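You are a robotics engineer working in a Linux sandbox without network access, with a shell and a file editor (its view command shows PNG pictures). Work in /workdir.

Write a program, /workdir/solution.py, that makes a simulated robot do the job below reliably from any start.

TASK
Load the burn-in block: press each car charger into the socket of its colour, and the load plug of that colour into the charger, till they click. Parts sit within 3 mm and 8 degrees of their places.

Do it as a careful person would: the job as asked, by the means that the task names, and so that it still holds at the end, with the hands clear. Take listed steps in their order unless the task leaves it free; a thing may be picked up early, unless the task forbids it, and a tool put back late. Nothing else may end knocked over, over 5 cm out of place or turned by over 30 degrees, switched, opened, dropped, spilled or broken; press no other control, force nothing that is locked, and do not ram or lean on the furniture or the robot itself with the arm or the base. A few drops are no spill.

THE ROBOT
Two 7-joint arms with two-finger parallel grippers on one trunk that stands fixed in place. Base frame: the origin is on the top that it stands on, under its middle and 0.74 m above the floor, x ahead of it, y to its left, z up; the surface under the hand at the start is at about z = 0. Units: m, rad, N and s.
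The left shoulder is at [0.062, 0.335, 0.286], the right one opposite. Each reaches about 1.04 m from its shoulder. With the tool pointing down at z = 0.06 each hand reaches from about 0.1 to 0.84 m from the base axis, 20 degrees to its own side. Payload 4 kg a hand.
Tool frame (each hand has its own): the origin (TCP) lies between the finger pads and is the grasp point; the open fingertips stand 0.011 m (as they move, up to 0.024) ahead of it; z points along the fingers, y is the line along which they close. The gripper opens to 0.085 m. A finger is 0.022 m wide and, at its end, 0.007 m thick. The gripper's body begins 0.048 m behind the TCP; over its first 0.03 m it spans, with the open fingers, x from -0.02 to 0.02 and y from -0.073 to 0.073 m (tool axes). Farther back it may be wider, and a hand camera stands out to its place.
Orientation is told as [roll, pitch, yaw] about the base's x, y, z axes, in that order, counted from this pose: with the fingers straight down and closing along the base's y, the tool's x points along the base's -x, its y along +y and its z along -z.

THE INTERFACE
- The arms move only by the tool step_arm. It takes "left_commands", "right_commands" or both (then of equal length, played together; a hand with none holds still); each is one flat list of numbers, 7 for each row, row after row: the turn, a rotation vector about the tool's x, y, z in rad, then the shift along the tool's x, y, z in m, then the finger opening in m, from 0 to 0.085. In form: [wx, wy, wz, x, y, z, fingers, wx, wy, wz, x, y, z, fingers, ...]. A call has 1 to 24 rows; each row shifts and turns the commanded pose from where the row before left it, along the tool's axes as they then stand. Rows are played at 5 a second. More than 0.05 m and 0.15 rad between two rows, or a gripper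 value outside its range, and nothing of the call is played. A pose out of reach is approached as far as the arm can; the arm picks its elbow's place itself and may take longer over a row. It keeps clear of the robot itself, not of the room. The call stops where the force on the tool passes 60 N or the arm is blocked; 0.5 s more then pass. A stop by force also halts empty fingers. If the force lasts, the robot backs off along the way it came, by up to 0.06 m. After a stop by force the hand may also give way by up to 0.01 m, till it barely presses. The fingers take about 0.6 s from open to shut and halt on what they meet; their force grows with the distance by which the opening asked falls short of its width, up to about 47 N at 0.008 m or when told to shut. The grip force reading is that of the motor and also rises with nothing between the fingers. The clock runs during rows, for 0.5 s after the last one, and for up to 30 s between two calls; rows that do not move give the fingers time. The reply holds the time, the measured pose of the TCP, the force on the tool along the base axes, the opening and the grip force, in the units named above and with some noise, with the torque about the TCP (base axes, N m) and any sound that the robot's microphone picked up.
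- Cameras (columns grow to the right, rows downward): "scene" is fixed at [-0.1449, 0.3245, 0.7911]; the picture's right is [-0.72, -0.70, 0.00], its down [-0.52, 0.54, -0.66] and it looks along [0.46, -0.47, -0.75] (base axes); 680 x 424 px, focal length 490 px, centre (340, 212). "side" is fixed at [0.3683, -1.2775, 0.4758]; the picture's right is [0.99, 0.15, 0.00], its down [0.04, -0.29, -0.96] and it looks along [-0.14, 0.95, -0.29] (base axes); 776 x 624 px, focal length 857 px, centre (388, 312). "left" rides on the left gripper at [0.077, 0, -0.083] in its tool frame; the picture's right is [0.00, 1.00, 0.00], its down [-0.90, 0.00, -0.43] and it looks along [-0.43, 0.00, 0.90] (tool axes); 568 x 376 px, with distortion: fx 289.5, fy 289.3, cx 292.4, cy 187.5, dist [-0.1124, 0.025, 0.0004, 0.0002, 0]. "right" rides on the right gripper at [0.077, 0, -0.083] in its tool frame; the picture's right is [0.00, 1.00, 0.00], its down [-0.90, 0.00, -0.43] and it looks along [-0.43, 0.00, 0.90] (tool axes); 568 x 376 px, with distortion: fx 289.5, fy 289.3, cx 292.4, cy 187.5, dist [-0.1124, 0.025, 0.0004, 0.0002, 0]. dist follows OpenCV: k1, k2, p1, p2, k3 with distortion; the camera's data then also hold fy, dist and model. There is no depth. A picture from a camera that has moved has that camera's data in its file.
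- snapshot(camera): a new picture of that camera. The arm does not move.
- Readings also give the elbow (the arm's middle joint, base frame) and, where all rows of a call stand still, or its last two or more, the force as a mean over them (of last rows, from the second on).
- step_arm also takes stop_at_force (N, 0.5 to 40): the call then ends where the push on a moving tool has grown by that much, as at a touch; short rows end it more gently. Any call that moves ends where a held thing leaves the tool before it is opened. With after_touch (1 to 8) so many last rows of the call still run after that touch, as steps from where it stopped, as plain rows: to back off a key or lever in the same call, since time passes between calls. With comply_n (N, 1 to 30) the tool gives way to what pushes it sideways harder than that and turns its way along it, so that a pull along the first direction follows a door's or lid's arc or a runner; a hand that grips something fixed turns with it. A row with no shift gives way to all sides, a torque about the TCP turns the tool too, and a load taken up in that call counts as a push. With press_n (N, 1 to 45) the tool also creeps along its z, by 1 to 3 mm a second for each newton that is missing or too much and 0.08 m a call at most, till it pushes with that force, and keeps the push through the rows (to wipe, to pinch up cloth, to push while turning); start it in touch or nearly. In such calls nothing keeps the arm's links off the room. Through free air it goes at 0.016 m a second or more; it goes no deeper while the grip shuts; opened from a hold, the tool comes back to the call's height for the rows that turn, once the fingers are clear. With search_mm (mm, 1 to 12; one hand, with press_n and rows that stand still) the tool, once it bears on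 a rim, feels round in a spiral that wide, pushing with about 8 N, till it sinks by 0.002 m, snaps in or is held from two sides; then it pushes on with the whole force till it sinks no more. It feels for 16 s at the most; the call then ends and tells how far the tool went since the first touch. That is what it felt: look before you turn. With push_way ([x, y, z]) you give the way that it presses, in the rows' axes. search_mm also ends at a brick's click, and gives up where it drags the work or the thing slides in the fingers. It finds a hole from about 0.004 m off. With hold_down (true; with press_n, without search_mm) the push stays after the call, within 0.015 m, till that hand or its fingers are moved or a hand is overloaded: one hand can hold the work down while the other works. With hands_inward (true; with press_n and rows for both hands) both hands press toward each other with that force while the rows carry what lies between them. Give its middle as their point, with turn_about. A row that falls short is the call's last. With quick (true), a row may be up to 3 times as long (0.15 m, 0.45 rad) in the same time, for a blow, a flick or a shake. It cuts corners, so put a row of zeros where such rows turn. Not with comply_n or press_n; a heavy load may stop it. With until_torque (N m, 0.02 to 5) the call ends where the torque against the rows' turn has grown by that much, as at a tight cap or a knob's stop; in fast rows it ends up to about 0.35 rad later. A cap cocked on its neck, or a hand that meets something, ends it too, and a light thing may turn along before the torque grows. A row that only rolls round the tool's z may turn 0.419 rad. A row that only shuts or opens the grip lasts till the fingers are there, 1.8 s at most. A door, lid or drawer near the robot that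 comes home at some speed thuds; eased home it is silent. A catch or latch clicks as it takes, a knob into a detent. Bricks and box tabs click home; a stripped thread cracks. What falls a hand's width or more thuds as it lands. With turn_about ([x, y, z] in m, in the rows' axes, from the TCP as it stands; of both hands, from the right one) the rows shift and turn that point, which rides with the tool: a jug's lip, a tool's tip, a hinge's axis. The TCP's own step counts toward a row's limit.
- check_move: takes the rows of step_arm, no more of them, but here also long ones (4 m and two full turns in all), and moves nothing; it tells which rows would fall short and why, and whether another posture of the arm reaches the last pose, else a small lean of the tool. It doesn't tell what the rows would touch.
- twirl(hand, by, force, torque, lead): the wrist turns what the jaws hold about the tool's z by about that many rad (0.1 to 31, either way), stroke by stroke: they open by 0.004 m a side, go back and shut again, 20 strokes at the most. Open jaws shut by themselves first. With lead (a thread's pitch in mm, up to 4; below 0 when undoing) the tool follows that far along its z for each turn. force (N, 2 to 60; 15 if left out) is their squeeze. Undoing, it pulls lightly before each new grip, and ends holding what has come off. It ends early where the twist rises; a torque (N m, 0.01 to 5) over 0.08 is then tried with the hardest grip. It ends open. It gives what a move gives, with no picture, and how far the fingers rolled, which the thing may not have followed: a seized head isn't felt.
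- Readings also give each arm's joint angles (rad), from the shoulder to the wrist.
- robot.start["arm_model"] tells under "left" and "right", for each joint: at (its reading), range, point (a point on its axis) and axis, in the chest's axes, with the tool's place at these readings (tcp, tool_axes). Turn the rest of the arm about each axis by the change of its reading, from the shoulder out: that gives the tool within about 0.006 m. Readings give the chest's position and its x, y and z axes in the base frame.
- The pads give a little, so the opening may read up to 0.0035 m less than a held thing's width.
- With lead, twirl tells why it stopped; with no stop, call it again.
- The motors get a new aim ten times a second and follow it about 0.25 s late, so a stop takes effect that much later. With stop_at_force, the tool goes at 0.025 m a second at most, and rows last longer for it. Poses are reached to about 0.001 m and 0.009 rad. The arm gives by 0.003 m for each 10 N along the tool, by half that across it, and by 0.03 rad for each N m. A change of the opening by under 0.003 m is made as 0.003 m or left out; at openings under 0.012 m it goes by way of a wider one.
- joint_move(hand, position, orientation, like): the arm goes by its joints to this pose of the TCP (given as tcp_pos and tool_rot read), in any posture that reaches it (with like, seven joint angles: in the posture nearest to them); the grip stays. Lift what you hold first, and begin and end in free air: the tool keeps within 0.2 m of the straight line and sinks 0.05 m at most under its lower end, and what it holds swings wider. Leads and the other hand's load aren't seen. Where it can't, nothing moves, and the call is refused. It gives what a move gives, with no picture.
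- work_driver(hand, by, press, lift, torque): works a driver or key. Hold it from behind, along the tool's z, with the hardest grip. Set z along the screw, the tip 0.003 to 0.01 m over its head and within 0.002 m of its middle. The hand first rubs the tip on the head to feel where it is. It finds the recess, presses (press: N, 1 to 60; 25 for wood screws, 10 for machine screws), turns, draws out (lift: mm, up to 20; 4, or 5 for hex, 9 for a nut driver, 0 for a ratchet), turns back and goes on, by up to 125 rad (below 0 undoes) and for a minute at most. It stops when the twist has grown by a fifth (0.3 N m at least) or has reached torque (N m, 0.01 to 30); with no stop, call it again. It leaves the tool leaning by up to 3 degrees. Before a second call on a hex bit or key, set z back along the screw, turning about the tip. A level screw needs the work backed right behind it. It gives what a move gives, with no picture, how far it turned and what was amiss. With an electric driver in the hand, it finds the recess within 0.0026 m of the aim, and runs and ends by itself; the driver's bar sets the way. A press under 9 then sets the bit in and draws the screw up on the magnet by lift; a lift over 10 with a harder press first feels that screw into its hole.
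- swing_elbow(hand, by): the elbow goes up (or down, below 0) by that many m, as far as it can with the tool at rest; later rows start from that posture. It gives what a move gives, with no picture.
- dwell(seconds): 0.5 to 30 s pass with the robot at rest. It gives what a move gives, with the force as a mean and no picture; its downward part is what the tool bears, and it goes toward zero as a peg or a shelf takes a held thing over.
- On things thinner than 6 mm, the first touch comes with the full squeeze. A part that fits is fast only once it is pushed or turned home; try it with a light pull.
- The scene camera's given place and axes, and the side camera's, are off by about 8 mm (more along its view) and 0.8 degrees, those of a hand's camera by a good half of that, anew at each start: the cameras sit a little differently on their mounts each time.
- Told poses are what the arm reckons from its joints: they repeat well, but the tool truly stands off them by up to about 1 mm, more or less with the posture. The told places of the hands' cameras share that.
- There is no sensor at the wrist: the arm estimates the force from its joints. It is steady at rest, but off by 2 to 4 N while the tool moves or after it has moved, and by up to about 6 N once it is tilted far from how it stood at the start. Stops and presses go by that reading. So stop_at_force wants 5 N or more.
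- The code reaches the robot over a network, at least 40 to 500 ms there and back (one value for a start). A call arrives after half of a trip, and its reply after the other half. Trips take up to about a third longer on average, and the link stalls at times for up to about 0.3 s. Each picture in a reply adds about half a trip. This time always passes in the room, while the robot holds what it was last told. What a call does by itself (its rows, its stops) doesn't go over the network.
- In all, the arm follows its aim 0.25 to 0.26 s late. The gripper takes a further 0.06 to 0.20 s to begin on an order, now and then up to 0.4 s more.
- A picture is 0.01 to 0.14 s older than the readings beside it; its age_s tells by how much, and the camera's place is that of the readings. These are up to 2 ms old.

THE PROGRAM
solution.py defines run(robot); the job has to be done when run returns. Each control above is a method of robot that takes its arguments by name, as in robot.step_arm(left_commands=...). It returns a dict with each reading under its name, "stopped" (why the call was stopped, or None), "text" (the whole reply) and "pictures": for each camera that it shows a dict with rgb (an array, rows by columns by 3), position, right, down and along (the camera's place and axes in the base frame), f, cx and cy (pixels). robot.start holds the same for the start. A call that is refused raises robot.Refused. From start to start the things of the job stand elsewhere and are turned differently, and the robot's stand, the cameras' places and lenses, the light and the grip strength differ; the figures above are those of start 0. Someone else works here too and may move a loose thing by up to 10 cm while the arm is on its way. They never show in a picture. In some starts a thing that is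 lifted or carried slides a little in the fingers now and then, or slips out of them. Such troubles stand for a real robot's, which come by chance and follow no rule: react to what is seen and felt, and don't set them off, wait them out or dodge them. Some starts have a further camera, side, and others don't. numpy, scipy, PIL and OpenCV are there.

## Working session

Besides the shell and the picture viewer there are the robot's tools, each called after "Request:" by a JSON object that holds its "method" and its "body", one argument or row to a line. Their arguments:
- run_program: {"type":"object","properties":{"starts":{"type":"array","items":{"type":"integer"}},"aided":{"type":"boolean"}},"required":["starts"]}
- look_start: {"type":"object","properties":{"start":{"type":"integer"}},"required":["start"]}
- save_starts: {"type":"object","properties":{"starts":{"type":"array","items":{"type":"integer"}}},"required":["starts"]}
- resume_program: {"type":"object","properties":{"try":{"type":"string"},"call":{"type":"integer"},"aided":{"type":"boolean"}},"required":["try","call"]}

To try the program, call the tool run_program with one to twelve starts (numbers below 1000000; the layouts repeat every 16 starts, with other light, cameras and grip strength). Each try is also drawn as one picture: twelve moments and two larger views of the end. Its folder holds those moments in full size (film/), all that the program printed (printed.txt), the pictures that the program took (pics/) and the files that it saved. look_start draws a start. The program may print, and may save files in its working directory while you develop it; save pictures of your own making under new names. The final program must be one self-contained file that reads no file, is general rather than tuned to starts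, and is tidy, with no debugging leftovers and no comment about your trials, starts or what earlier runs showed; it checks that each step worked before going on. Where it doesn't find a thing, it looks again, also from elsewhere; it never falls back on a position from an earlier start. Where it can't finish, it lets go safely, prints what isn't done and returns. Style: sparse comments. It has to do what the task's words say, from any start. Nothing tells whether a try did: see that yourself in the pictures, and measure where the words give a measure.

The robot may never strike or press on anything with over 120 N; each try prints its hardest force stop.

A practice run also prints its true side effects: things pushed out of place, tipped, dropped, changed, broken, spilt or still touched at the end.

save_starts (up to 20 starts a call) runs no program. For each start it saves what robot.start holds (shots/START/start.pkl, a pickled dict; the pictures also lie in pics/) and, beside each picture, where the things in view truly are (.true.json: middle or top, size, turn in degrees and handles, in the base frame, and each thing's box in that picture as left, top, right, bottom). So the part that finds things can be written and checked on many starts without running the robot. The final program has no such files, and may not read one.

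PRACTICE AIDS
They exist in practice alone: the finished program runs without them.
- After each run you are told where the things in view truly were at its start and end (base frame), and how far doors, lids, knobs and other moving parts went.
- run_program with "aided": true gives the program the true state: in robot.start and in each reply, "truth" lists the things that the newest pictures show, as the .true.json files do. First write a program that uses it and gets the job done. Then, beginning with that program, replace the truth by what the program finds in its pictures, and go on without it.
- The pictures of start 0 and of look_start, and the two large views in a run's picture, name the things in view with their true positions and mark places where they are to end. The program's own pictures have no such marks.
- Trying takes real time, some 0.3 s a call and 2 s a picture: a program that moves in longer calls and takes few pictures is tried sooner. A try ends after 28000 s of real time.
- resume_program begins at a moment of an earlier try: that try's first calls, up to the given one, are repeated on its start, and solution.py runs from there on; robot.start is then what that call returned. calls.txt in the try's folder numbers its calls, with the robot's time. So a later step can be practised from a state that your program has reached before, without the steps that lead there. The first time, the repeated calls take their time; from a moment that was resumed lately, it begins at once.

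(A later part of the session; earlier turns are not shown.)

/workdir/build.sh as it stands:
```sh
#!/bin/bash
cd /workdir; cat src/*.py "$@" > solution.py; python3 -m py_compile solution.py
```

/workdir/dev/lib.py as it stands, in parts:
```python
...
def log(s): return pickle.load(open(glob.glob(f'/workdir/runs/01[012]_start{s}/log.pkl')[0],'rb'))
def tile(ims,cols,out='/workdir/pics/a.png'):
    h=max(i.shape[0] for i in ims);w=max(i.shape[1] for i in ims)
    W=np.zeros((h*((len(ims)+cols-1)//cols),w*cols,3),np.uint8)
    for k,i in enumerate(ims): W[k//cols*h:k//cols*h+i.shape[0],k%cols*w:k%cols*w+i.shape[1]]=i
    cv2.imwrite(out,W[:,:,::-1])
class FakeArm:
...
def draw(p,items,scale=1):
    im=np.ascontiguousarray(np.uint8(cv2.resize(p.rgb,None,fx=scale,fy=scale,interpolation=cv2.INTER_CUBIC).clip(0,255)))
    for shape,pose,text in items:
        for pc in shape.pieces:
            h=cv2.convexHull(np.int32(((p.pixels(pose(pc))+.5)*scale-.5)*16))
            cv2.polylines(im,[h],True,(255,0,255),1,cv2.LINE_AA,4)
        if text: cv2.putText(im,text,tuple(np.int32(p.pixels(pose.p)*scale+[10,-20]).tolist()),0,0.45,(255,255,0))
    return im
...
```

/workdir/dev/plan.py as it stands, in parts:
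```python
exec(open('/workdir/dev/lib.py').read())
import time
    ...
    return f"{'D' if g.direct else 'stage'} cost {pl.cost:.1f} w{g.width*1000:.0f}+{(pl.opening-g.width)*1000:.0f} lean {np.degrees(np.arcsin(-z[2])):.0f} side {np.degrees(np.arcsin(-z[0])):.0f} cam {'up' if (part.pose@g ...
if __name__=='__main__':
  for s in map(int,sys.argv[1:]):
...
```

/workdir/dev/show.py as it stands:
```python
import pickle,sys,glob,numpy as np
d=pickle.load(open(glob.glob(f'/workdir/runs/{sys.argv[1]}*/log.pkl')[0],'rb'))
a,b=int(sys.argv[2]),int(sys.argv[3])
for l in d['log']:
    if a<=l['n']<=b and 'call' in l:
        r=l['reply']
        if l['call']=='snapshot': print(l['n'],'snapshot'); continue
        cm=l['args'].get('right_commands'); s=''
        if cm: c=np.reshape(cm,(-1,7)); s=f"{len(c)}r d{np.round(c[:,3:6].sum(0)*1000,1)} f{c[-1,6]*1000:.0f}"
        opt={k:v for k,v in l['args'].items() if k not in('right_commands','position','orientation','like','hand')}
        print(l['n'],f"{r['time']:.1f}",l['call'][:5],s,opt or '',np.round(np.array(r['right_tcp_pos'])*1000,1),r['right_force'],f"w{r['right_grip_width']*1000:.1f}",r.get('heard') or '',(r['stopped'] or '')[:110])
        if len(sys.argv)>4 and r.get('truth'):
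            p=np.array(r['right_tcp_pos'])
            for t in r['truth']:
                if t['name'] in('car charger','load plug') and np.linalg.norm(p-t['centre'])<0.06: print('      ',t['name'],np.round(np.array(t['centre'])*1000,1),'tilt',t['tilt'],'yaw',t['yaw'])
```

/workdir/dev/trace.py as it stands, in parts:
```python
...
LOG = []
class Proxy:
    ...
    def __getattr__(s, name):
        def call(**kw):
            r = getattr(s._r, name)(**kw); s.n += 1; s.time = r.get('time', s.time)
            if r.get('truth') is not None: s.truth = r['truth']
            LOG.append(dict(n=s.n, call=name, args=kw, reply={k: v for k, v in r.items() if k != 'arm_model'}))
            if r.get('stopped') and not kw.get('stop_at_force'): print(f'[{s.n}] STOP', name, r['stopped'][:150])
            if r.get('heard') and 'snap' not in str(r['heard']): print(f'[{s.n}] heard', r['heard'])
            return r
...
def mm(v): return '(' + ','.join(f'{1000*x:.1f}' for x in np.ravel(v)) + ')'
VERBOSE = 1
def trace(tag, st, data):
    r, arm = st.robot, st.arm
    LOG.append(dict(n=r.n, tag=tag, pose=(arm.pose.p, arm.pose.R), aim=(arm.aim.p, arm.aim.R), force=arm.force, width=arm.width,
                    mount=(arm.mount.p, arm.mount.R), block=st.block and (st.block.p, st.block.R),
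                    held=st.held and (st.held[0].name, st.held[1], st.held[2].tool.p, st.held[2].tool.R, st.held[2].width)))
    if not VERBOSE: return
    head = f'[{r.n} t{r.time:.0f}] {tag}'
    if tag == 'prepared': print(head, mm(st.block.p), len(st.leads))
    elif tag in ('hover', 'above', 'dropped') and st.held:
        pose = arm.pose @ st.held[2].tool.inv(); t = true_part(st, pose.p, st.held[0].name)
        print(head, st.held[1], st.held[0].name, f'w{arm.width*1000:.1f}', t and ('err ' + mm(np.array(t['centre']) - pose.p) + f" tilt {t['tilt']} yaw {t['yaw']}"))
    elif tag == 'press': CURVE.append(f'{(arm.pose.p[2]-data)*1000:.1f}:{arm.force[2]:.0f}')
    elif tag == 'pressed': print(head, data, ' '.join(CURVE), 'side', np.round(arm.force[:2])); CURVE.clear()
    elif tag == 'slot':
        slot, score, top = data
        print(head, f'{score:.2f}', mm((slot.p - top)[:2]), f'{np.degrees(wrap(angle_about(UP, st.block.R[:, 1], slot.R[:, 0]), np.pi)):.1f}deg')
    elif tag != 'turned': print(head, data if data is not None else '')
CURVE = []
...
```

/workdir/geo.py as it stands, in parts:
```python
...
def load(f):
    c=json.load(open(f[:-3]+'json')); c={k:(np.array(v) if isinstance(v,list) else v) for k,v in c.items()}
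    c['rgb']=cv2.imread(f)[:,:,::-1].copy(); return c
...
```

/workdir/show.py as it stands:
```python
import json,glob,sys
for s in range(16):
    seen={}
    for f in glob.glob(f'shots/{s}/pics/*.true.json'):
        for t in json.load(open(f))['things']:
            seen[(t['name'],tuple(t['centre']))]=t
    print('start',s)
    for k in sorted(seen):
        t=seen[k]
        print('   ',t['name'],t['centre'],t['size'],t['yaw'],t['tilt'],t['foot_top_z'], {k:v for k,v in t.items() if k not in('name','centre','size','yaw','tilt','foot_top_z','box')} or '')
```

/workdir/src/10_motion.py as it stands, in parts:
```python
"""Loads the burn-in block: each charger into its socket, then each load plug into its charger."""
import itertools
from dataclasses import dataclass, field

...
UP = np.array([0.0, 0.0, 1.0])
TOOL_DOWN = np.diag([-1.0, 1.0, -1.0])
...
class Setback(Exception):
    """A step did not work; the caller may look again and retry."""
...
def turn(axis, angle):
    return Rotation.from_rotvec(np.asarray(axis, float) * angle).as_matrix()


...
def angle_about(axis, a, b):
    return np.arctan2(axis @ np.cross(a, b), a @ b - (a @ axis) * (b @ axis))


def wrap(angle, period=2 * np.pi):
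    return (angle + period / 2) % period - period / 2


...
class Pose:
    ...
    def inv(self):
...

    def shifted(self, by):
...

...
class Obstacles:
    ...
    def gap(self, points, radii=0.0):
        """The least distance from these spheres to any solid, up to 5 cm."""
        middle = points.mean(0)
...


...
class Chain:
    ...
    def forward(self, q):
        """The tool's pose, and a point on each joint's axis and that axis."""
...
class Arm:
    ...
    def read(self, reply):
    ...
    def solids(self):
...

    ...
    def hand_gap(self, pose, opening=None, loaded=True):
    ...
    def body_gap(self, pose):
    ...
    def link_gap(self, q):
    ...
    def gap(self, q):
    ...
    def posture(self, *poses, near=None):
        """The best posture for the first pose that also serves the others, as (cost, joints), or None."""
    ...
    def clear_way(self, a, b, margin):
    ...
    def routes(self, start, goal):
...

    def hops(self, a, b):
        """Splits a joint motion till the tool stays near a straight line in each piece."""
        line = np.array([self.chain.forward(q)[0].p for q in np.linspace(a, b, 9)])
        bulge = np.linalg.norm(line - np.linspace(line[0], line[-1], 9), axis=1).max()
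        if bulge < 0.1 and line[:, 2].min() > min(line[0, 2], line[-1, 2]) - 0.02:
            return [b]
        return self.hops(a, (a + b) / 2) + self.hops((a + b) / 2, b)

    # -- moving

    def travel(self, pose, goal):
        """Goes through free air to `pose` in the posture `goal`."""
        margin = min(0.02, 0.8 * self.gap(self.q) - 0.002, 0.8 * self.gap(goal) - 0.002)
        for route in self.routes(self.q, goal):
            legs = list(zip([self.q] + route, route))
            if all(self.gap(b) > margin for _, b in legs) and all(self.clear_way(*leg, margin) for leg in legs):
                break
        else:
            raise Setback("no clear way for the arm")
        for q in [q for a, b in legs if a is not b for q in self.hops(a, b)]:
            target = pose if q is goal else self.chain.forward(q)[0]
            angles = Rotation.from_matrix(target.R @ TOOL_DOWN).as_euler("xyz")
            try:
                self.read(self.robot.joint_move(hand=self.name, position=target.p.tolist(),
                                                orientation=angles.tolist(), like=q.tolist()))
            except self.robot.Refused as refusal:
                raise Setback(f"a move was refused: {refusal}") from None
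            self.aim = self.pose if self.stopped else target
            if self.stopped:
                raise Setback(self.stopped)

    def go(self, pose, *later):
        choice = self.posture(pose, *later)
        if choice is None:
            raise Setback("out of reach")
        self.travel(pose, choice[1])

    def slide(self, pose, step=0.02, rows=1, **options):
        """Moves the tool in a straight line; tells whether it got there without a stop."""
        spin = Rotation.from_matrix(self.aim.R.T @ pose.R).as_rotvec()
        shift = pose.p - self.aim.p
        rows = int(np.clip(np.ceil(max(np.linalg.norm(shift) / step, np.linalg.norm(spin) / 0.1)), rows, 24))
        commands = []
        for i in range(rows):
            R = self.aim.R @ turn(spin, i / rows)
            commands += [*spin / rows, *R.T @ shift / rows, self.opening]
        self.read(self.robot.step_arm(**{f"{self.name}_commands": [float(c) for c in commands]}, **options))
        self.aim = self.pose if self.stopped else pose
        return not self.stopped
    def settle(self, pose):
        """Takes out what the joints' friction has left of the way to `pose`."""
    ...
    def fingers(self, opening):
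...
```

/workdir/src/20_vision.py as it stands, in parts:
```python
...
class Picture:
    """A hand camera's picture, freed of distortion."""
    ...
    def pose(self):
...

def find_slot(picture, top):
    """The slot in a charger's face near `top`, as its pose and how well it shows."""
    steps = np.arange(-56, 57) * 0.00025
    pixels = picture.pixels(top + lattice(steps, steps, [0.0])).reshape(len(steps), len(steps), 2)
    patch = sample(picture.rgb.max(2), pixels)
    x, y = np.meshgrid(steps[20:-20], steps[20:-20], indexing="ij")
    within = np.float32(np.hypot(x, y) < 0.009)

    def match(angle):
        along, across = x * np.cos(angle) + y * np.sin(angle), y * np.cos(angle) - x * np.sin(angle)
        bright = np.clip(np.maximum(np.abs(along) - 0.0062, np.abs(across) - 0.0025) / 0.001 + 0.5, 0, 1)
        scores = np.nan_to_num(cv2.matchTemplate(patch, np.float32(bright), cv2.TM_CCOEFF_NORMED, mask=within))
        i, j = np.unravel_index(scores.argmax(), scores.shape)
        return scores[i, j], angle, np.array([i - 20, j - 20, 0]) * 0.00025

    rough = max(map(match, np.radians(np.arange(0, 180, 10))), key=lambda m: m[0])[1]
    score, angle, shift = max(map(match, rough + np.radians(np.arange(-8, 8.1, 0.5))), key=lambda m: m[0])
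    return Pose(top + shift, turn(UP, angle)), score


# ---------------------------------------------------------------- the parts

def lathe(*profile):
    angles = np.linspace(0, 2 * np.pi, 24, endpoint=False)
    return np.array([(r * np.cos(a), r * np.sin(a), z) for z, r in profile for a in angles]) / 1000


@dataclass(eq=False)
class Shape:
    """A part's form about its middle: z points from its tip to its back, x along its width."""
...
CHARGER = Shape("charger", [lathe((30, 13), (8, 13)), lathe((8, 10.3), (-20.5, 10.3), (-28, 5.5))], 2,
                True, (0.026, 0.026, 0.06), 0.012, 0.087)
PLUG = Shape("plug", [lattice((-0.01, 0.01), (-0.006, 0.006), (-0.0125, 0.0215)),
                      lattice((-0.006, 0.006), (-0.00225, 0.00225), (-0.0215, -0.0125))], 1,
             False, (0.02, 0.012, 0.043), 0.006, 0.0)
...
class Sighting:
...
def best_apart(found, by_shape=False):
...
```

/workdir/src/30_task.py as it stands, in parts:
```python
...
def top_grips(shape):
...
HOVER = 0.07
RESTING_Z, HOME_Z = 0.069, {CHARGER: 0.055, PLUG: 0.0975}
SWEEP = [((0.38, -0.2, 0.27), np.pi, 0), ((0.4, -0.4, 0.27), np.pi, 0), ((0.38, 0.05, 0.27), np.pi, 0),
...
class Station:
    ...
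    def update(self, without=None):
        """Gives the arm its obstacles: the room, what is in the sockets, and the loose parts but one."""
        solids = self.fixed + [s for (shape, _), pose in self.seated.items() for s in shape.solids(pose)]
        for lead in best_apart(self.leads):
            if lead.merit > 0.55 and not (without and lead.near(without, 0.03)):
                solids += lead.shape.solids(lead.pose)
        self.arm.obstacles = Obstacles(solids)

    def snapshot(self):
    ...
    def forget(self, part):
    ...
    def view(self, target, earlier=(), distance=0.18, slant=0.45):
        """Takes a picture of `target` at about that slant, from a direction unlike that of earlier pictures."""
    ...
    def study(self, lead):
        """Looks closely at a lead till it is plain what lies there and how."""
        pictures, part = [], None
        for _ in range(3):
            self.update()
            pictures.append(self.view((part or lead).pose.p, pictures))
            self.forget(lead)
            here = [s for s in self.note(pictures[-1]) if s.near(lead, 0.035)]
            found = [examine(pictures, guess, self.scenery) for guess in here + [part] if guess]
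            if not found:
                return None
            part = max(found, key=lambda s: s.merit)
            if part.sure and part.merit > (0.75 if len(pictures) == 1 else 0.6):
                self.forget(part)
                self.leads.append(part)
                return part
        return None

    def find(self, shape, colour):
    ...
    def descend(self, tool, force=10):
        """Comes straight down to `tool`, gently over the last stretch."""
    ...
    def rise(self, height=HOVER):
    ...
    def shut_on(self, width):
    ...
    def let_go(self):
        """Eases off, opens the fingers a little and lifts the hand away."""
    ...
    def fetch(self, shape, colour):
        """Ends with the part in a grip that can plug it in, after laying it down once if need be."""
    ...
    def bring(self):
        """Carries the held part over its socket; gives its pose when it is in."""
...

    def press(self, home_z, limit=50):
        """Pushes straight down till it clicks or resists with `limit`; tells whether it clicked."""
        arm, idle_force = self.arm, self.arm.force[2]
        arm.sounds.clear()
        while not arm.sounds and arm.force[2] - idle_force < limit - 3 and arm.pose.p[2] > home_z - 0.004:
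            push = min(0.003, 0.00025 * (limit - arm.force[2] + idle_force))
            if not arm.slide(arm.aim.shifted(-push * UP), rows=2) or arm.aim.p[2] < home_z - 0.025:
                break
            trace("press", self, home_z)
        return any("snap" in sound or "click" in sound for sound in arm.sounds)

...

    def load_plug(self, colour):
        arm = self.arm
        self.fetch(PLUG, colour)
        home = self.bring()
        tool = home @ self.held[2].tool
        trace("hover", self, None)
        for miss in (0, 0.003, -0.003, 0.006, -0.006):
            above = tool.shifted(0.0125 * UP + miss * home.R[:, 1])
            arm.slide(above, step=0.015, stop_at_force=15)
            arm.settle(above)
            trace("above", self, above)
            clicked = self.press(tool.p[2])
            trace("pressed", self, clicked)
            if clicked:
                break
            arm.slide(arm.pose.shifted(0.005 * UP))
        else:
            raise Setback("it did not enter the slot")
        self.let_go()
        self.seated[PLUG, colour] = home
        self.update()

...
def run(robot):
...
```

View /workdir/runs/014_start0/film.png

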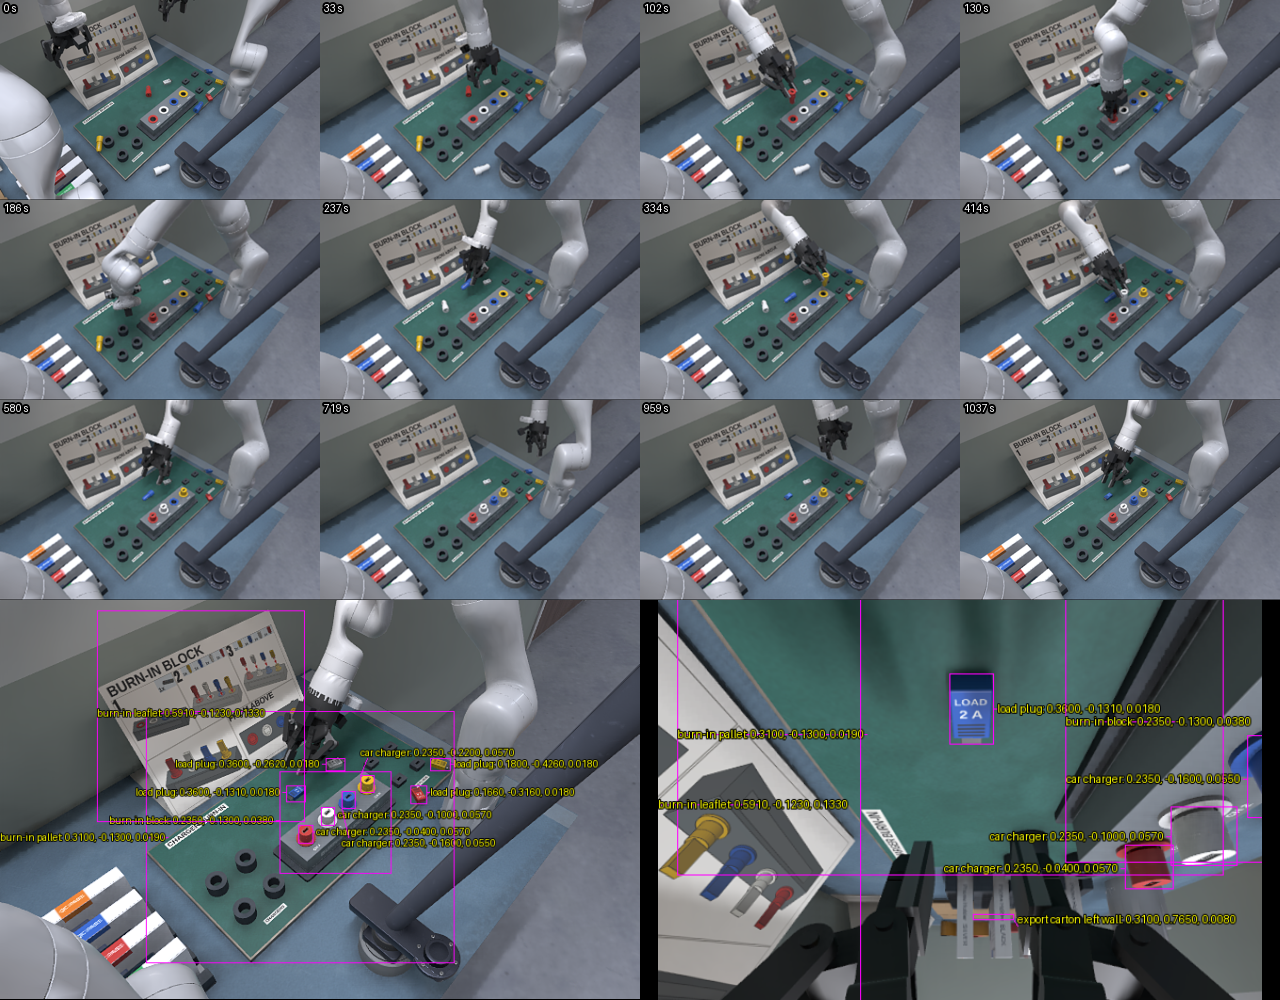

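```bash
cd /workdir
sed -n '225,250p;335,400p' runs/014_start0/calls.txt | tr '\n' ';'; echo; python3 dev/show.py 014 228 250; grep -n "refus" runs/014_start0/calls.txt
```

```text
225 449.6 s step_arm;226 451.0 s step_arm;227 452.6 s step_arm;228 454.3 s step_arm;229 455.7 s joint_move;230 455.8 s snapshot;231 458.3 s joint_move;232 458.4 s snapshot;233 460.3 s joint_move;234 465.2 s joint_move;235 465.3 s snapshot;236 467.0 s step_arm;237 469.9 s step_arm;238 471.7 s step_arm;239 472.7 s step_arm;240 473.7 s step_arm;241 475.3 s step_arm;242 477.0 s step_arm;243 478.8 s joint_move;244 481.0 s step_arm;245 482.8 s step_arm;246 483.8 s step_arm;247 485.4 s step_arm;248 487.0 s step_arm;249 488.9 s step_arm;250 492.4 s joint_move;335 653.0 s joint_move;336 653.1 s snapshot;337 658.4 s joint_move;338 658.5 s snapshot;339 661.8 s joint_move;340 661.9 s snapshot;341 678.8 s joint_move;342 678.9 s snapshot;343 681.2 s joint_move;344 681.3 s snapshot;345 692.4 s joint_move;346 692.5 s snapshot;347 696.1 s joint_move;348 696.2 s snapshot;349 699.3 s joint_move;350 699.4 s snapshot;351 701.7 s joint_move;352 701.8 s snapshot;353 705.0 s joint_move;354 708.0 s joint_move;355 708.0 s snapshot;356 712.5 s joint_move;357 712.6 s snapshot;358 716.2 s joint_move;359 716.4 s snapshot;360 719.2 s joint_move;361 719.3 s snapshot;362 723.2 s joint_move;363 723.3 s snapshot;364 725.2 s step_arm;365 727.4 s step_arm;366 729.2 s step_arm;367 730.2 s step_arm;368 731.8 s step_arm;369 733.4 s step_arm;370 739.4 s joint_move;371 741.6 s step_arm;372 743.6 s step_arm;373 744.6 s step_arm;374 746.0 s step_arm;375 747.6 s step_arm;376 749.4 s step_arm;377 750.8 s joint_move;378 750.9 s snapshot;379 760.3 s joint_move;380 760.4 s snapshot;381 762.3 s step_arm;382 764.5 s step_arm;383 766.3 s step_arm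;384 767.7 s step_arm;385 769.3 s step_arm;386 770.4 s joint_move;387 772.6 s step_arm;388 774.4 s step_arm;389 775.4 s step_arm;390 777.0 s step_arm;391 778.6 s step_arm;392 782.8 s joint_move;393 782.9 s snapshot;394 785.8 s joint_move;395 785.9 s snapshot;396 788.7 s joint_move;397 788.8 s snapshot;398 794.0 s joint_move;399 794.1 s snapshot;400 797.4 s joint_move;
228 454.3 step_ 3r d[0. 0. 0.] f85  [235.1 -98.7 159.5] [0.6, -1.7, -0.6] w85.3  
229 455.7 joint   [ 224.4 -118.2  154.2] [-0.2, -0.7, 1.1] w85.3  
230 snapshot
231 458.3 joint   [ 340.3 -134.8  120.1] [-1.7, -1.2, 0.1] w85.3  
232 snapshot
233 460.3 joint   [ 339.8 -134.9  170.4] [0.7, -0.2, -0.4] w85.3  
234 465.2 joint   [ 339.7 -156.   110.7] [-1.2, 0.9, 0.9] w85.3  
235 snapshot
236 467.0 step_ 3r d[0. 0. 0.] f42  [ 339.7 -155.8  111.3] [-0.5, -0.2, 1.5] w42.0  
237 469.9 step_ 3r d[24.8 -0.2 31.4] f42 {'stop_at_force': 25} [ 341.3 -154.8   71.4] [-0.1, -2.1, 2.3] w42.0  
238 471.7 step_ 6r d[19.3  0.  23. ] f42 {'stop_at_force': 10} [ 341.4 -155.    41.3] [0.7, 0.0, 2.0] w41.5  
239 472.7 step_ 2r d[0.2 0.6 0.3] f42  [ 340.6 -153.8   41.4] [0.7, -0.6, 1.6] w41.5  
240 473.7 step_ 2r d[ 0.9 -0.1 -0.2] f42  [ 340.3 -155.4   40. ] [0.4, -1.5, 1.4] w42.0  
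241 475.3 step_ 3r d[0. 0. 0.] f0  [ 340.1 -155.4   40. ] [0.1, -1.4, 1.7] w26.0  
242 477.0 step_ 5r d[-45.   -0.  -53.6] f0  [ 340.6 -155.6  110.1] [0.4, -1.0, 0.2] w26.0  
243 478.8 joint   [ 359.8 -158.4  111.4] [-1.2, -0.5, 1.7] w26.0  
244 481.0 step_ 3r d[25.7  0.  30.6] f0 {'stop_at_force': 25} [ 359.5 -158.5   71.1] [0.0, -0.6, 2.6] w26.0  
245 482.8 step_ 6r d[19.3  0.  23. ] f0 {'stop_at_force': 6} [ 359.8 -158.4   41.1] [-0.8, -1.5, 2.7] w26.0  
246 483.8 step_ 2r d[-0.  -0.6 -0.1] f0  [ 359.7 -158.4   41.4] [-0.8, -1.5, 2.7] w26.0  
247 485.4 step_ 3r d[0. 0. 0.] f38  [ 359.7 -158.4   41.3] [-0.8, -1.5, 3.0] w37.5  
248 487.0 step_ 5r d[-45.2  -0.2 -53.4] f38  [ 360.1 -158.8  111.9] [-0.6, -1.5, 1.6] w37.5  
249 488.9 step_ 3r d[0. 0. 0.] f85  [ 359.9 -158.9  111.5] [-0.6, -1.7, 1.5] w85.3  
250 492.4 joint   [ 223.6 -201.1  167.9] [-0.1, 0.4, 0.6] w85.3  
```

```bash
cd /workdir && cat > dev/replay.py <<'EOF'
"""replay(run, upto): runs src against logged replies; raises Diverged with the call that differs."""
exec(open('/workdir/dev/lib.py').read())
class Diverged(BaseException): pass
class Refused(Exception): pass
class Replay:
    Refused=Refused
    def __init__(s,run,upto=10**9):
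        d=pickle.load(open(glob.glob(f'/workdir/runs/{run}*/log.pkl')[0],'rb'))
        s.start=d['start']; s.calls=[l for l in d['log'] if 'call' in l]; s.i=0; s.upto=upto; s.n=0
    def __getattr__(s,name):
        def call(**kw):
            l=s.calls[s.i]
            same=l['call']==name and all(np.allclose(kw[k],l['args'][k],atol=2e-3) for k in kw if k not in('hand','camera','orientation'))
            if not same or l['n']>s.upto: raise Diverged(l['n'],name,kw,l['call'],l['args'])
            s.i+=1; s.n=l['n']
            if 'refused' in l: raise Refused(l['refused'])
            return l['reply']
        return call
ST=[]
def trace(tag,st,data):
    if not ST: ST.append(st)
def replay(runname,upto=10**9):
    try: run(Replay(runname,upto))
    except Diverged as e: return ST[0],e.args
EOF
cat > /tmp/a.py <<'EOF'
exec(open('/workdir/dev/replay.py').read())
st,e=replay('014')
print(e); a=st.arm
q=np.array(e[2]['like']); print(a.q,q.round(2)); 
for s in np.linspace(0,1,11):
    x=a.q+(q-a.q)*s; T,pts,_=a.chain.forward(x); print(T.p.round(3),T.R[:,2].round(2),round(a.link_gap(x),3),round(a.hand_gap(T),3),round(a.body_gap(T),3))
EOF
time python3 /tmp/a.py
```

```text
red charger: it did not click home
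white charger: it did not enter its socket
blue charger: it did not enter its socket
yellow charger: it did not click home
red charger: it is not in its socket
white charger: it did not click home
(243, 'joint_move', {'hand': 'right', 'position': [0.2473296245811218, -0.15929271491160563, 0.16978940663394504], 'orientation': [5.421010862427522e-19, 0.7853981633974483, 0.0014153956607119572], 'like': [0.09445312556581253, 0.6634508471886829, -0.4500000000000002, 1.8311933166060097, -0.11278429824002512, 1.3909936047714906, 2.6466289035756985]}, 'joint_move', {'hand': 'right', 'position': [0.3592250341822957, -0.15834179729187448, 0.11099084920949659], 'orientation': [-1.1102230246251565e-16, -0.6983981633974481, 1.5707963267948966], 'like': [-0.09489020745218468, 0.5267424801947964, 0.0, 2.328443621710292, -1.1644296120031021, 0.7707535258404676, -0.4161040566239125]})
[-0.099  0.499 -0.003  2.45  -1.351  0.719 -0.291] [ 0.09  0.66 -0.45  1.83 -0.11  1.39  2.65]
[ 0.341 -0.156  0.11 ] [ 0.07  0.64 -0.77] 0.037 0.05 0.05
[ 0.329 -0.129  0.122] [-0.04  0.69 -0.73] 0.037 0.05 0.05
[ 0.313 -0.108  0.133] [-0.15  0.7  -0.69] 0.036 0.048 0.05
[ 0.294 -0.095  0.143] [-0.27  0.69 -0.67] 0.036 0.038 0.05
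[ 0.275 -0.089  0.151] [-0.39  0.65 -0.65] 0.035 0.034 0.05
[ 0.257 -0.09   0.157] [-0.5   0.58 -0.64] 0.035 0.033 0.05
[ 0.243 -0.097  0.162] [-0.59  0.49 -0.64] 0.034 0.033 0.05
[ 0.235 -0.109  0.165] [-0.66  0.38 -0.65] 0.034 0.033 0.05
[ 0.232 -0.125  0.167] [-0.7   0.26 -0.66] 0.034 0.035 0.05
[ 0.236 -0.142  0.168] [-0.72  0.13 -0.68] 0.033 0.04 0.05
[ 0.247 -0.159  0.17 ] [-0.71 -0.   -0.71] 0.033 0.048 0.05
real	0m19.982s
user	0m19.747s
sys	0m0.381s
```

```bash
cd /workdir && cat > /tmp/x.py <<'EOF'


def run(robot):
    import pickle
    st = pickle.load(open('/workdir/shots/0/start.pkl', 'rb'))
    ch = Chain(st, 'right'); print(ch.low, ch.high)
    q0 = np.array(robot.start['right_joint angles']); q1 = np.array([0.094, 0.6635, -0.45, 1.831, -0.1128, 1.391, 2.6466])
    def go(q, tag):
        T = ch.forward(q)[0]
        try:
            r = robot.joint_move(hand='right', position=T.p.tolist(), orientation=Rotation.from_matrix(T.R @ TOOL_DOWN).as_euler('xyz').tolist(), like=q.tolist())
            print(tag, 'ok', r['time'], np.round(np.array(r['right_joint angles']) - q, 2), r['stopped']); return True
        except robot.Refused as e: print(tag, 'refused', e)
    for s in (1.0, 0.9, 0.8, 0.7, 0.6, 0.5, 0.4, 0.3, 0.2, 0.1):
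        if go(q0 + (q1 - q0) * s, s): break
    for t in np.arange(s + 0.1, 1.01, 0.1): go(q0 + (q1 - q0) * t, round(t, 1))
EOF
cat src/10_motion.py /tmp/x.py > solution.py
```

```text
(no output)
```

Request:
{"method": "resume_program", "body": {
  "try": "014_start0",
  "call": 242,
  "aided": true
}}

```text
start 0: the program ran to its end; ended at 491 s after 7 calls; force stops 0; side effects: burn blue is still touched; picture: runs/015_start0/film.png
truly, at the start (base frame, m): car charger middle [0.38, -0.156, 0.024], turned 23.0 degrees; load plug middle [0.166, -0.316, 0.018], turned -118.0 degrees; car charger middle [0.088, 0.065, 0.012], turned -26.0 degrees; load plug middle [0.36, -0.262, 0.018], turned 161.0 degrees; car charger middle [0.161, -0.238, 0.024], turned -142.0 degrees; load plug middle [0.27, -0.456, 0.013], turned -26.0 degrees; car charger middle [0.316, 0.16, 0.024], turned -170.0 degrees; load plug middle [0.18, -0.426, 0.018], turned 106.0 degrees; burn-in leaflet middle [0.591, -0.123, 0.133], turned -91.0 degrees; orange-sealed box middle [0.372, 0.333, 0.067], turned -90.0 degrees; burn-in block middle [0.235, -0.13, 0.038], turned -90.0 degrees; blue-sealed box middle [0.314, 0.335, 0.067], turned -90.0 degrees; burn-in pallet middle [0.31, -0.13, 0.019], turned -90.0 degrees; red-sealed box middle [0.256, 0.333, 0.067], turned -90.0 degrees; ribbed foam stand middle [0.285, 0.335, 0.017], turned -90.0 degrees; green-sealed box middle [0.198, 0.335, 0.067], turned -90.0 degrees
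truly, at the end (base frame, m): car charger middle [0.235, -0.04, 0.057], turned 90.0 degrees; load plug middle [0.166, -0.316, 0.018], turned -118.0 degrees; car charger middle [0.235, -0.1, 0.057], turned 91.0 degrees; load plug middle [0.36, -0.262, 0.018], turned 161.0 degrees; car charger middle [0.234, -0.159, 0.141], turned 74.0 degrees; load plug middle [0.271, -0.456, 0.013], turned -23.0 degrees; car charger middle [0.235, -0.22, 0.057], turned 90.0 degrees; load plug middle [0.18, -0.426, 0.018], turned 106.0 degrees; burn-in block middle [0.235, -0.13, 0.038], turned -90.0 degrees; burn-in pallet middle [0.31, -0.13, 0.019], turned -90.0 degrees; export carton left bottom flap middle [0.2, 0.765, 0.008], turned to 0.0 degrees (shut 90.0, open 0.0); export carton back bottom flap middle [0.196, 0.585, 0.011], turned to 0.0 degrees (shut 90.0, open 0.0); export carton left wall middle [0.31, 0.765, 0.008], turned to 2.0 degrees (shut 90.0, open 0.0); burn-in leaflet middle [0.591, -0.123, 0.133], turned -91.0 degrees; export carton back wall middle [0.31, 0.585, 0.011], turned to 178.0 degrees (shut 90.0, open 0.0); rework pallet middle [0.3, -0.12, -0.185], turned -90.0 degrees
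truly, parts that move: export carton right top flap turns from 90 (shut) to 0 (open) degrees: -0 at the start, -0 to -0 on the way, -0 at the end; export carton back top flap turns from 90 (shut) to 0 (open) degrees: 0 at the start, 0 to 0 on the way, 0 at the end; export carton right wall turns from 90 (shut) to 0 (open) degrees: 2 at the start, 2 to 2 on the way, 2 at the end; export carton back wall turns from 90 (shut) to 0 (open) degrees: 178 at the start, 178 to 178 on the way, 178 at the end; export carton left bottom flap turns from 90 (shut) to 0 (open) degrees: 0 at the start, 0 to 0 on the way, 0 at the end; export carton back bottom flap turns from 90 (shut) to 0 (open) degrees: 0 at the start, 0 to 0 on the way, 0 at the end; export carton left wall turns from 90 (shut) to 0 (open) degrees: 2 at the start, 2 to 2 on the way, 2 at the end
[-3.05433 -2.19911 -3.05433  0.03491 -3.05433 -2.04204 -3.05433] [3.05433 2.19911 3.05433 2.53073 3.05433 2.04204 3.05433]
1.0 refused it found no way there; nothing moved
0.9 refused it found no way there; nothing moved
0.8 refused it found no way there; nothing moved
0.7 ok 486.4 [-0.03  0.01 -0.04 -0.    0.02 -0.01 -0.02] None
0.8 ok 488.0 [-0.02  0.01 -0.03 -0.    0.01 -0.   -0.01] None
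0.9 ok 489.6 [-0.03  0.01 -0.05 -0.    0.02 -0.   -0.03] None
1.0 ok 491.3 [-0.02  0.01 -0.04 -0.    0.02  0.   -0.03] None
```

```bash
cd /workdir && python3 - <<'EOF'
import re
p='src/10_motion.py'; s=open(p).read()
a=s.index('    def hops(self, a, b):'); b=s.index('    def go(self, pose, *later):')
s=s[:a]+'''    # -- moving

    def swing(self, a, b, pose=None, splits=4):
        """Moves the joints from a to b, in pieces that keep the tool near a straight line."""
        line = np.array([self.chain.forward(q)[0].p for q in np.linspace(a, b, 9)])
        bulge = np.linalg.norm(line - np.linspace(line[0], line[-1], 9), axis=1).max()
        if bulge < 0.1 and line[:, 2].min() > min(line[0, 2], line[-1, 2]) - 0.02:
            target = pose or self.chain.forward(b)[0]
            angles = Rotation.from_matrix(target.R @ TOOL_DOWN).as_euler("xyz")
            with contextlib.suppress(self.robot.Refused):
                self.read(self.robot.joint_move(hand=self.name, position=target.p.tolist(),
                                                orientation=angles.tolist(), like=b.tolist()))
                self.aim = self.pose if self.stopped else target
                if self.stopped:
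                    raise Setback(self.stopped)
                return
        if not splits:
            raise Setback("a move was refused")
        self.swing(a, (a + b) / 2, None, splits - 1)
        self.swing((a + b) / 2, b, pose, splits - 1)

    def travel(self, pose, goal):
        """Goes through free air to `pose` in the posture `goal`."""
        margin = min(0.02, 0.8 * self.gap(self.q) - 0.002, 0.8 * self.gap(goal) - 0.002)
        for route in self.routes(self.q, goal):
            legs = [(a, b) for a, b in zip([self.q] + route, route) if a is not b]
            if all(self.gap(b) > margin for _, b in legs) and all(self.clear_way(*leg, margin) for leg in legs):
                for a, b in legs:
                    self.swing(a, b, pose if b is goal else None)
                return
        raise Setback("there is no clear way for the arm")

'''+s[b:]
s=s.replace('import itertools\n','import contextlib\nimport itertools\n')
open(p,'w').write(s)

p='src/20_vision.py'; s=open(p).read()
s=s.replace('''def find_slot(picture, top):
    """The slot in a charger's face near `top`, as its pose and how well it shows."""''','''def match_slot(picture, top):
    """The slot in a charger's face near `top`, as its pose and how well it shows."""''')
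s=s.replace('''    return Pose(top + shift, turn(UP, angle)), score

''','''    return Pose(top + shift, turn(UP, angle)), score


def find_slot(picture, foot, heights):
    """The slot of the charger that stands over `foot`, at whatever height its face is."""
    slot, _ = max((match_slot(picture, foot + z * UP) for z in heights), key=lambda match: match[1])
    eye = picture.pose.p
    ray = slot.p - eye
    height = eye[2] + ray[2] * ((foot - eye)[:2] @ ray[:2]) / (ray[:2] @ ray[:2])
    return match_slot(picture, np.append(foot[:2], np.clip(height, slot.p[2] - 0.012, slot.p[2] + 0.012)))

''')
open(p,'w').write(s)

p='src/30_task.py'; s=open(p).read()
a=s.index('    def press(self, home_z, limit=50):'); b=s.index('    def load_plug(self, colour):')
s=s[:a]+'''    def press(self, home_z, limit=54):
        """Pushes straight down till it clicks or resists with `limit`; tells whether it clicked."""
        arm = self.arm
        arm.sounds.clear()
        while not arm.sounds and arm.force[2] < limit - 3 and arm.pose.p[2] > home_z - 0.008:
            push = min(0.003, 0.00025 * (limit - arm.force[2]))
            if not arm.slide(arm.aim.shifted(-push * UP), rows=2) or arm.aim.p[2] < home_z - 0.03:
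                break
            trace("press", self, home_z)
        return any("snap" in sound or "click" in sound for sound in arm.sounds)

    def look_in_socket(self, colour):
        """Notes how the charger stands in this socket, with x along its slot; gives that, or None."""
        foot, pictures = self.sockets[colour].p, []
        for _ in range(2):
            pictures.append(self.view(foot + 0.095 * UP, pictures, distance=0.15, slant=0.5))
            slot, score = find_slot(pictures[-1], foot, (0.085, 0.097, 0.109))
            trace("slot", self, (slot, score, foot))
            if score > 0.7 and np.linalg.norm((slot.p - foot)[:2]) < 0.0035:
                self.seated[CHARGER, colour] = Pose(foot + (slot.p[2] - foot[2] - 0.03) * UP, slot.R)
                break
        else:
            self.seated.pop((CHARGER, colour), None)
        self.update()
        return self.seated.get((CHARGER, colour))

    def drop_in_charger(self, colour):
        arm = self.arm
        self.fetch(CHARGER, colour)
        tool = self.bring() @ self.held[2].tool
        trace("hover", self, None)
        arm.slide(tool.shifted(0.04 * UP), step=0.015)
        arm.settle(tool.shifted(0.04 * UP))
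        arm.slide(arm.aim.shifted(-0.042 * UP), step=0.005, stop_at_force=12)
        trace("dropped", self, tool)
        if arm.pose.p[2] > tool.p[2] + 0.012:
            raise Setback("it did not enter its socket")
        self.seated[CHARGER, colour] = self.sockets[colour].shifted((RESTING_Z + 0.01) * UP)
        self.let_go()

    def press_charger(self, colour, seen):
        """Takes the resting charger from above, turns its slot along the row and presses it home."""
        arm, socket = self.arm, self.sockets[colour]
        self.update(without=Sighting(CHARGER, colour, seen, 1.0))
        resting = Pose(seen.p, socket.R)
        twist = wrap(angle_about(UP, seen.R[:, 0], socket.R[:, 0]), np.pi)
        options = [(grip.cost + abs(spin), grip, spin)
                   for grip, spin in itertools.product(top_grips(CHARGER), (twist, twist - np.copysign(np.pi, twist)))]
        best = None
        for cost, grip, spin in sorted(options, key=lambda option: option[0]):
            if best and cost > best[0]:
                break
            turning = [resting @ Pose(np.zeros(3), turn(UP, -spin * s)) @ grip.tool for s in (1, 0.66, 0.33, 0)]
            home = socket.shifted(HOME_Z[CHARGER] * UP) @ grip.tool
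            if min(arm.hand_gap(t, 0.04) for t in turning + [home]) < 0.003:
                continue
            choice = arm.posture(turning[0].shifted(0.04 * UP), *turning, home.shifted(-0.012 * UP))
            if choice and (not best or cost + 0.3 * choice[0] < best[0]):
                best = cost + 0.3 * choice[0], turning, home, choice[1]
        if not best:
            raise Setback("its socket can't be reached from above")
        _, turning, home, joints = best
        self.update()
        arm.travel(turning[0].shifted(0.04 * UP), joints)
        arm.fingers(0.04)
        if not self.descend(turning[0]):
            raise Setback("the fingers met something on the way down")
        arm.settle(turning[0])
        self.shut_on(CHARGER.size[0])
        for tool in turning[1:]:
            arm.slide(tool)
        trace("turned", self, (colour, seen))
        clicked = self.press(home.p[2])
        trace("pressed", self, clicked)
        self.let_go()
        return clicked

    def load_charger(self, colour):
        if (CHARGER, colour) not in self.seated:
            self.drop_in_charger(colour)
        seen = self.look_in_socket(colour)
        if not seen:
            raise Setback("it is not in its socket")
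        clicked = self.press_charger(colour, seen)
        seen = self.look_in_socket(colour)
        home = self.sockets[colour].shifted(HOME_Z[CHARGER] * UP)
        if not (clicked and seen and seen.p[2] < home.p[2] + 0.005):
            raise Setback("it did not click home")
        self.seated[CHARGER, colour] = Pose(home.p, seen.R)

'''+s[b:]
s=s.replace('''        solids = self.fixed + [s for (shape, _), pose in self.seated.items() for s in shape.solids(pose)]
        for lead in best_apart(self.leads):
''','''        solids = list(self.fixed)
        for lead in best_apart(self.leads) + [Sighting(*key, pose, 1.0) for key, pose in self.seated.items()]:
''')
s=s.replace('RESTING_Z, HOME_Z = 0.069,','RESTING_Z, HOME_Z = 0.072,')
s=s.replace('''        self.forget(part)
        self.update()
        self.rise()
''','''        self.forget(part)
        self.update()
        trace("gripped", self, None)
        self.rise()
''')
open(p,'w').write(s)

p='dev/trace.py'; s=open(p).read()
s=s.replace('''            r = getattr(s._r, name)(**kw); s.n += 1; s.time = r.get('time', s.time)
''','''            try: r = getattr(s._r, name)(**kw)
            except s.Refused as e:
                LOG.append(dict(n=s.n, call=name, args=kw, refused=str(e))); print(f'[{s.n}] refused {name}', str(e)[:40]); raise
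            s.n += 1; s.time = r.get('time', s.time)
''')
s=s.replace('''    LOG.append(dict(n=r.n, tag=tag,''','''    shot = None
    if tag in SHOTS:
        shot = r._r.snapshot(camera='right'); r.n += 1
        if shot.get('truth') is not None: r.truth = shot['truth']
    LOG.append(dict(n=r.n, tag=tag, shot=shot,''')
s=s.replace("VERBOSE = 1\n","VERBOSE = 1\nSHOTS = ('gripped', 'hover', 'turned')\n")
s=s.replace("elif tag != 'turned'","elif tag not in ('turned', 'gripped')").replace("('hover', 'above', 'dropped')","('hover', 'above')")
s=s.replace("elif tag == 'press':","elif tag == 'dropped': print(head, mm(arm.pose.p - data.p))\n    elif tag == 'press':")
s=s.replace("mm((slot.p - top)[:2])","mm(slot.p - top)")
open(p,'w').write(s)
p='dev/show.py'; s=open(p).read()
s=s.replace("        r=l['reply']\n","        if 'refused' in l: print('refused',l['refused']); continue\n        r=l['reply']\n")
open(p,'w').write(s)
EOF
./build.sh dev/trace.py && echo ok
```

```text
ok
```

Request:
{"method": "run_program", "body": {
  "starts": [0],
  "aided": true
}}

```text
start 0: the program ran to its end; ended at 749 s after 421 calls; force stops 0; side effects: none; picture: runs/016_start0/film.png
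truly, at the start (base frame, m): car charger middle [0.38, -0.156, 0.024], turned 23.0 degrees; load plug middle [0.166, -0.316, 0.018], turned -118.0 degrees; car charger middle [0.088, 0.065, 0.012], turned -26.0 degrees; load plug middle [0.36, -0.262, 0.018], turned 161.0 degrees; car charger middle [0.161, -0.238, 0.024], turned -142.0 degrees; load plug middle [0.27, -0.456, 0.013], turned -26.0 degrees; car charger middle [0.316, 0.16, 0.024], turned -170.0 degrees; load plug middle [0.18, -0.426, 0.018], turned 106.0 degrees; burn-in leaflet middle [0.591, -0.123, 0.133], turned -91.0 degrees; orange-sealed box middle [0.372, 0.333, 0.067], turned -90.0 degrees; burn-in block middle [0.235, -0.13, 0.038], turned -90.0 degrees; blue-sealed box middle [0.314, 0.335, 0.067], turned -90.0 degrees; burn-in pallet middle [0.31, -0.13, 0.019], turned -90.0 degrees; red-sealed box middle [0.256, 0.333, 0.067], turned -90.0 degrees; ribbed foam stand middle [0.285, 0.335, 0.017], turned -90.0 degrees; green-sealed box middle [0.198, 0.335, 0.067], turned -90.0 degrees
truly, at the end (base frame, m): car charger middle [0.235, -0.04, 0.055], turned 91.0 degrees; load plug middle [0.235, -0.039, 0.098], turned -89.0 degrees; car charger middle [0.235, -0.099, 0.055], turned 90.0 degrees; load plug middle [0.234, -0.099, 0.099], turned -89.0 degrees; car charger middle [0.235, -0.16, 0.055], turned 92.0 degrees; load plug middle [0.235, -0.159, 0.098], turned -86.0 degrees; car charger middle [0.235, -0.22, 0.055], turned 88.0 degrees; load plug middle [0.235, -0.219, 0.098], turned -91.0 degrees; burn-in block middle [0.235, -0.13, 0.038], turned -90.0 degrees; burn-in pallet middle [0.31, -0.13, 0.019], turned -90.0 degrees; export carton left bottom flap middle [0.2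, 0.765, 0.008], turned to 0.0 degrees (shut 90.0, open 0.0); export carton back bottom flap middle [0.196, 0.585, 0.011], turned to 0.0 degrees (shut 90.0, open 0.0); export carton left wall middle [0.31, 0.765, 0.008], turned to 2.0 degrees (shut 90.0, open 0.0); burn-in leaflet middle [0.591, -0.123, 0.133], turned -91.0 degrees; export carton back wall middle [0.31, 0.585, 0.011], turned to 178.0 degrees (shut 90.0, open 0.0); export carton right wall middle [0.31, 0.555, 0.004], turned to 2.0 degrees (shut 90.0, open 0.0)
truly, parts that move: export carton right top flap turns from 90 (shut) to 0 (open) degrees: -0 at the start, -0 to -0 on the way, -0 at the end; export carton back top flap turns from 90 (shut) to 0 (open) degrees: 0 at the start, 0 to 0 on the way, 0 at the end; export carton right wall turns from 90 (shut) to 0 (open) degrees: 2 at the start, 2 to 2 on the way, 2 at the end; export carton back wall turns from 90 (shut) to 0 (open) degrees: 178 at the start, 178 to 178 on the way, 178 at the end; export carton left bottom flap turns from 90 (shut) to 0 (open) degrees: 0 at the start, 0 to 0 on the way, 0 at the end; export carton back bottom flap turns from 90 (shut) to 0 (open) degrees: 0 at the start, 0 to 0 on the way, 0 at the end; export carton left wall turns from 90 (shut) to 0 (open) degrees: 2 at the start, 2 to 2 on the way, 2 at the end
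[22 t63] prepared (234.3,-129.3,0.4) 23
[36 t103] hover red charger w25.5 err (-0.8,0.4,-0.1) tilt 0 yaw 12.0
[38 t107] dropped (0.7,-0.6,-0.2)
[44 t115] slot 0.93 (0.0,0.0,101.7) -78.6deg
[61 t139] pressed True 16.3:7 15.2:12 14.4:16 12.1:16 8.1:17 5.7:19 3.3:21 -0.2:20 side [-1. -8.]
[67 t147] slot 0.93 (0.3,0.5,85.0) 0.9deg
[79 t172] hover white charger w25.5 err (-4.2,0.2,1.6) tilt 11 yaw 39.0
[81 t175] dropped (0.1,-0.1,18.2)
white charger: it did not enter its socket
[102 t223] hover blue charger w25.5 err (-0.4,0.5,-0.3) tilt 0 yaw 21.0
[104 t227] dropped (1.5,-0.5,0.3)
[110 t236] slot 0.95 (0.0,-0.3,100.5) -70.6deg
[128 t258] pressed True 15.5:8 14.9:15 13.8:23 13.3:30 12.1:35 5.0:22 2.6:24 -1.2:21 -3.1:27 side [-1. -8.]
[134 t265] slot 0.91 (0.0,0.0,82.8) 3.4deg
[191 t374] hover yellow charger w25.5 err (-0.5,0.1,1.7) tilt 0 yaw 12.0
[193 t377] dropped (0.7,-0.4,2.3)
[199 t386] slot 0.91 (0.3,0.3,107.1) -76.1deg
[218 t411] pressed True 21.3:6 18.2:8 16.8:14 16.0:19 15.1:26 14.6:33 6.8:18 4.1:18 1.1:18 side [ 1. -3.]
[224 t420] slot 0.90 (-0.5,0.0,82.8) -1.6deg
[261 t487] hover red plug w20.0 err (-0.6,0.3,-0.6) tilt 0 yaw -89.0
[262 t490] above red plug w20.0 err (-0.8,0.1,-1.5) tilt 0 yaw -89.0
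[268 t496] pressed True 9.8:2 8.7:7 8.2:14 7.9:19 7.6:27 0.5:17 side [ 3. -5.]
[303 t562] hover blue plug w20.0 err (-0.3,-0.1,1.8) tilt 0 yaw -86.0
[304 t565] above blue plug w20.0 err (-0.3,-0.4,1.5) tilt 0 yaw -86.0
[311 t572] pressed True 9.5:2 7.1:2 5.6:6 5.4:12 3.2:15 2.3:21 -1.9:18 side [ 4. -3.]
[325] refused joint_move it found no way there; nothing moved
[328 t602] hover yellow plug w20.0 err (-0.4,0.6,0.5) tilt 0 yaw -91.0
[329 t605] above yellow plug w20.0 err (-0.5,-0.1,0.0) tilt 0 yaw -91.0
[335 t611] pressed True 9.0:1 6.8:4 6.4:12 4.2:13 0.7:13 -0.6:18 side [ 4. -3.]
[352 t642] hover white charger w26.0 err (-0.1,0.5,0.1) tilt 0 yaw 20.0
[356 t648] dropped (0.6,-0.4,2.8)
[362 t657] slot 0.95 (0.0,0.5,107.5) -70.6deg
[381 t688] pressed True 21.6:7 18.5:7 17.6:13 16.8:19 16.1:24 15.1:30 9.6:23 6.4:23 3.3:22 1.1:25 side [-2. -5.]
[387 t696] slot 0.94 (0.5,0.3,81.9) 0.4deg
[411 t737] hover white plug w20.0 err (-0.8,0.2,1.5) tilt 0 yaw -89.0
[412 t740] above white plug w20.0 err (-0.3,-0.5,1.1) tilt 0 yaw -89.0
[417 t745] pressed True 9.4:2 6.7:4 5.0:8 3.1:11 -0.2:10 side [ 2. -2.]
end n=420 t=749
```

```bash
cd /workdir && cat > dev/inhand.py <<'EOF'
exec(open('/workdir/dev/lib.py').read())
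def shots(run):
    d=pickle.load(open(glob.glob(f'/workdir/runs/{run}*/log.pkl')[0],'rb'))
    out=[]
    for l in d['log']:
        if l.get('shot'):
            arm=FakeArm(); arm.mount=Pose(*l['mount']); arm.pose=Pose(*l['pose']); arm.width=l['width']
            l['pic']=Picture(l['shot']['pictures']['right'],arm); out.append(l)
    return out
def held_pose(l): return Pose(*l['pose'])@Pose(l['held'][2],l['held'][3]).inv()
SH={'charger':CHARGER,'plug':PLUG}
if __name__=='__main__':
    ims=[]
    for l in shots(sys.argv[1]):
        if len(sys.argv)>2 and not int(sys.argv[2])<=l['n']<=int(sys.argv[3]): continue
        it=[(SH[l['held'][0]],held_pose(l),'')] if l['held'] else []
        im=draw(l['pic'],it,2)[330:800,470:800].copy()
        cv2.putText(im,f"{l['n']} {l['tag']}",(5,15),0,0.5,(255,255,0)); ims.append(cv2.resize(im,None,fx=.7,fy=.7,interpolation=cv2.INTER_AREA))
    tile(ims[:28],7)
EOF
python3 dev/inhand.py 016
```

```text
(no output)
```

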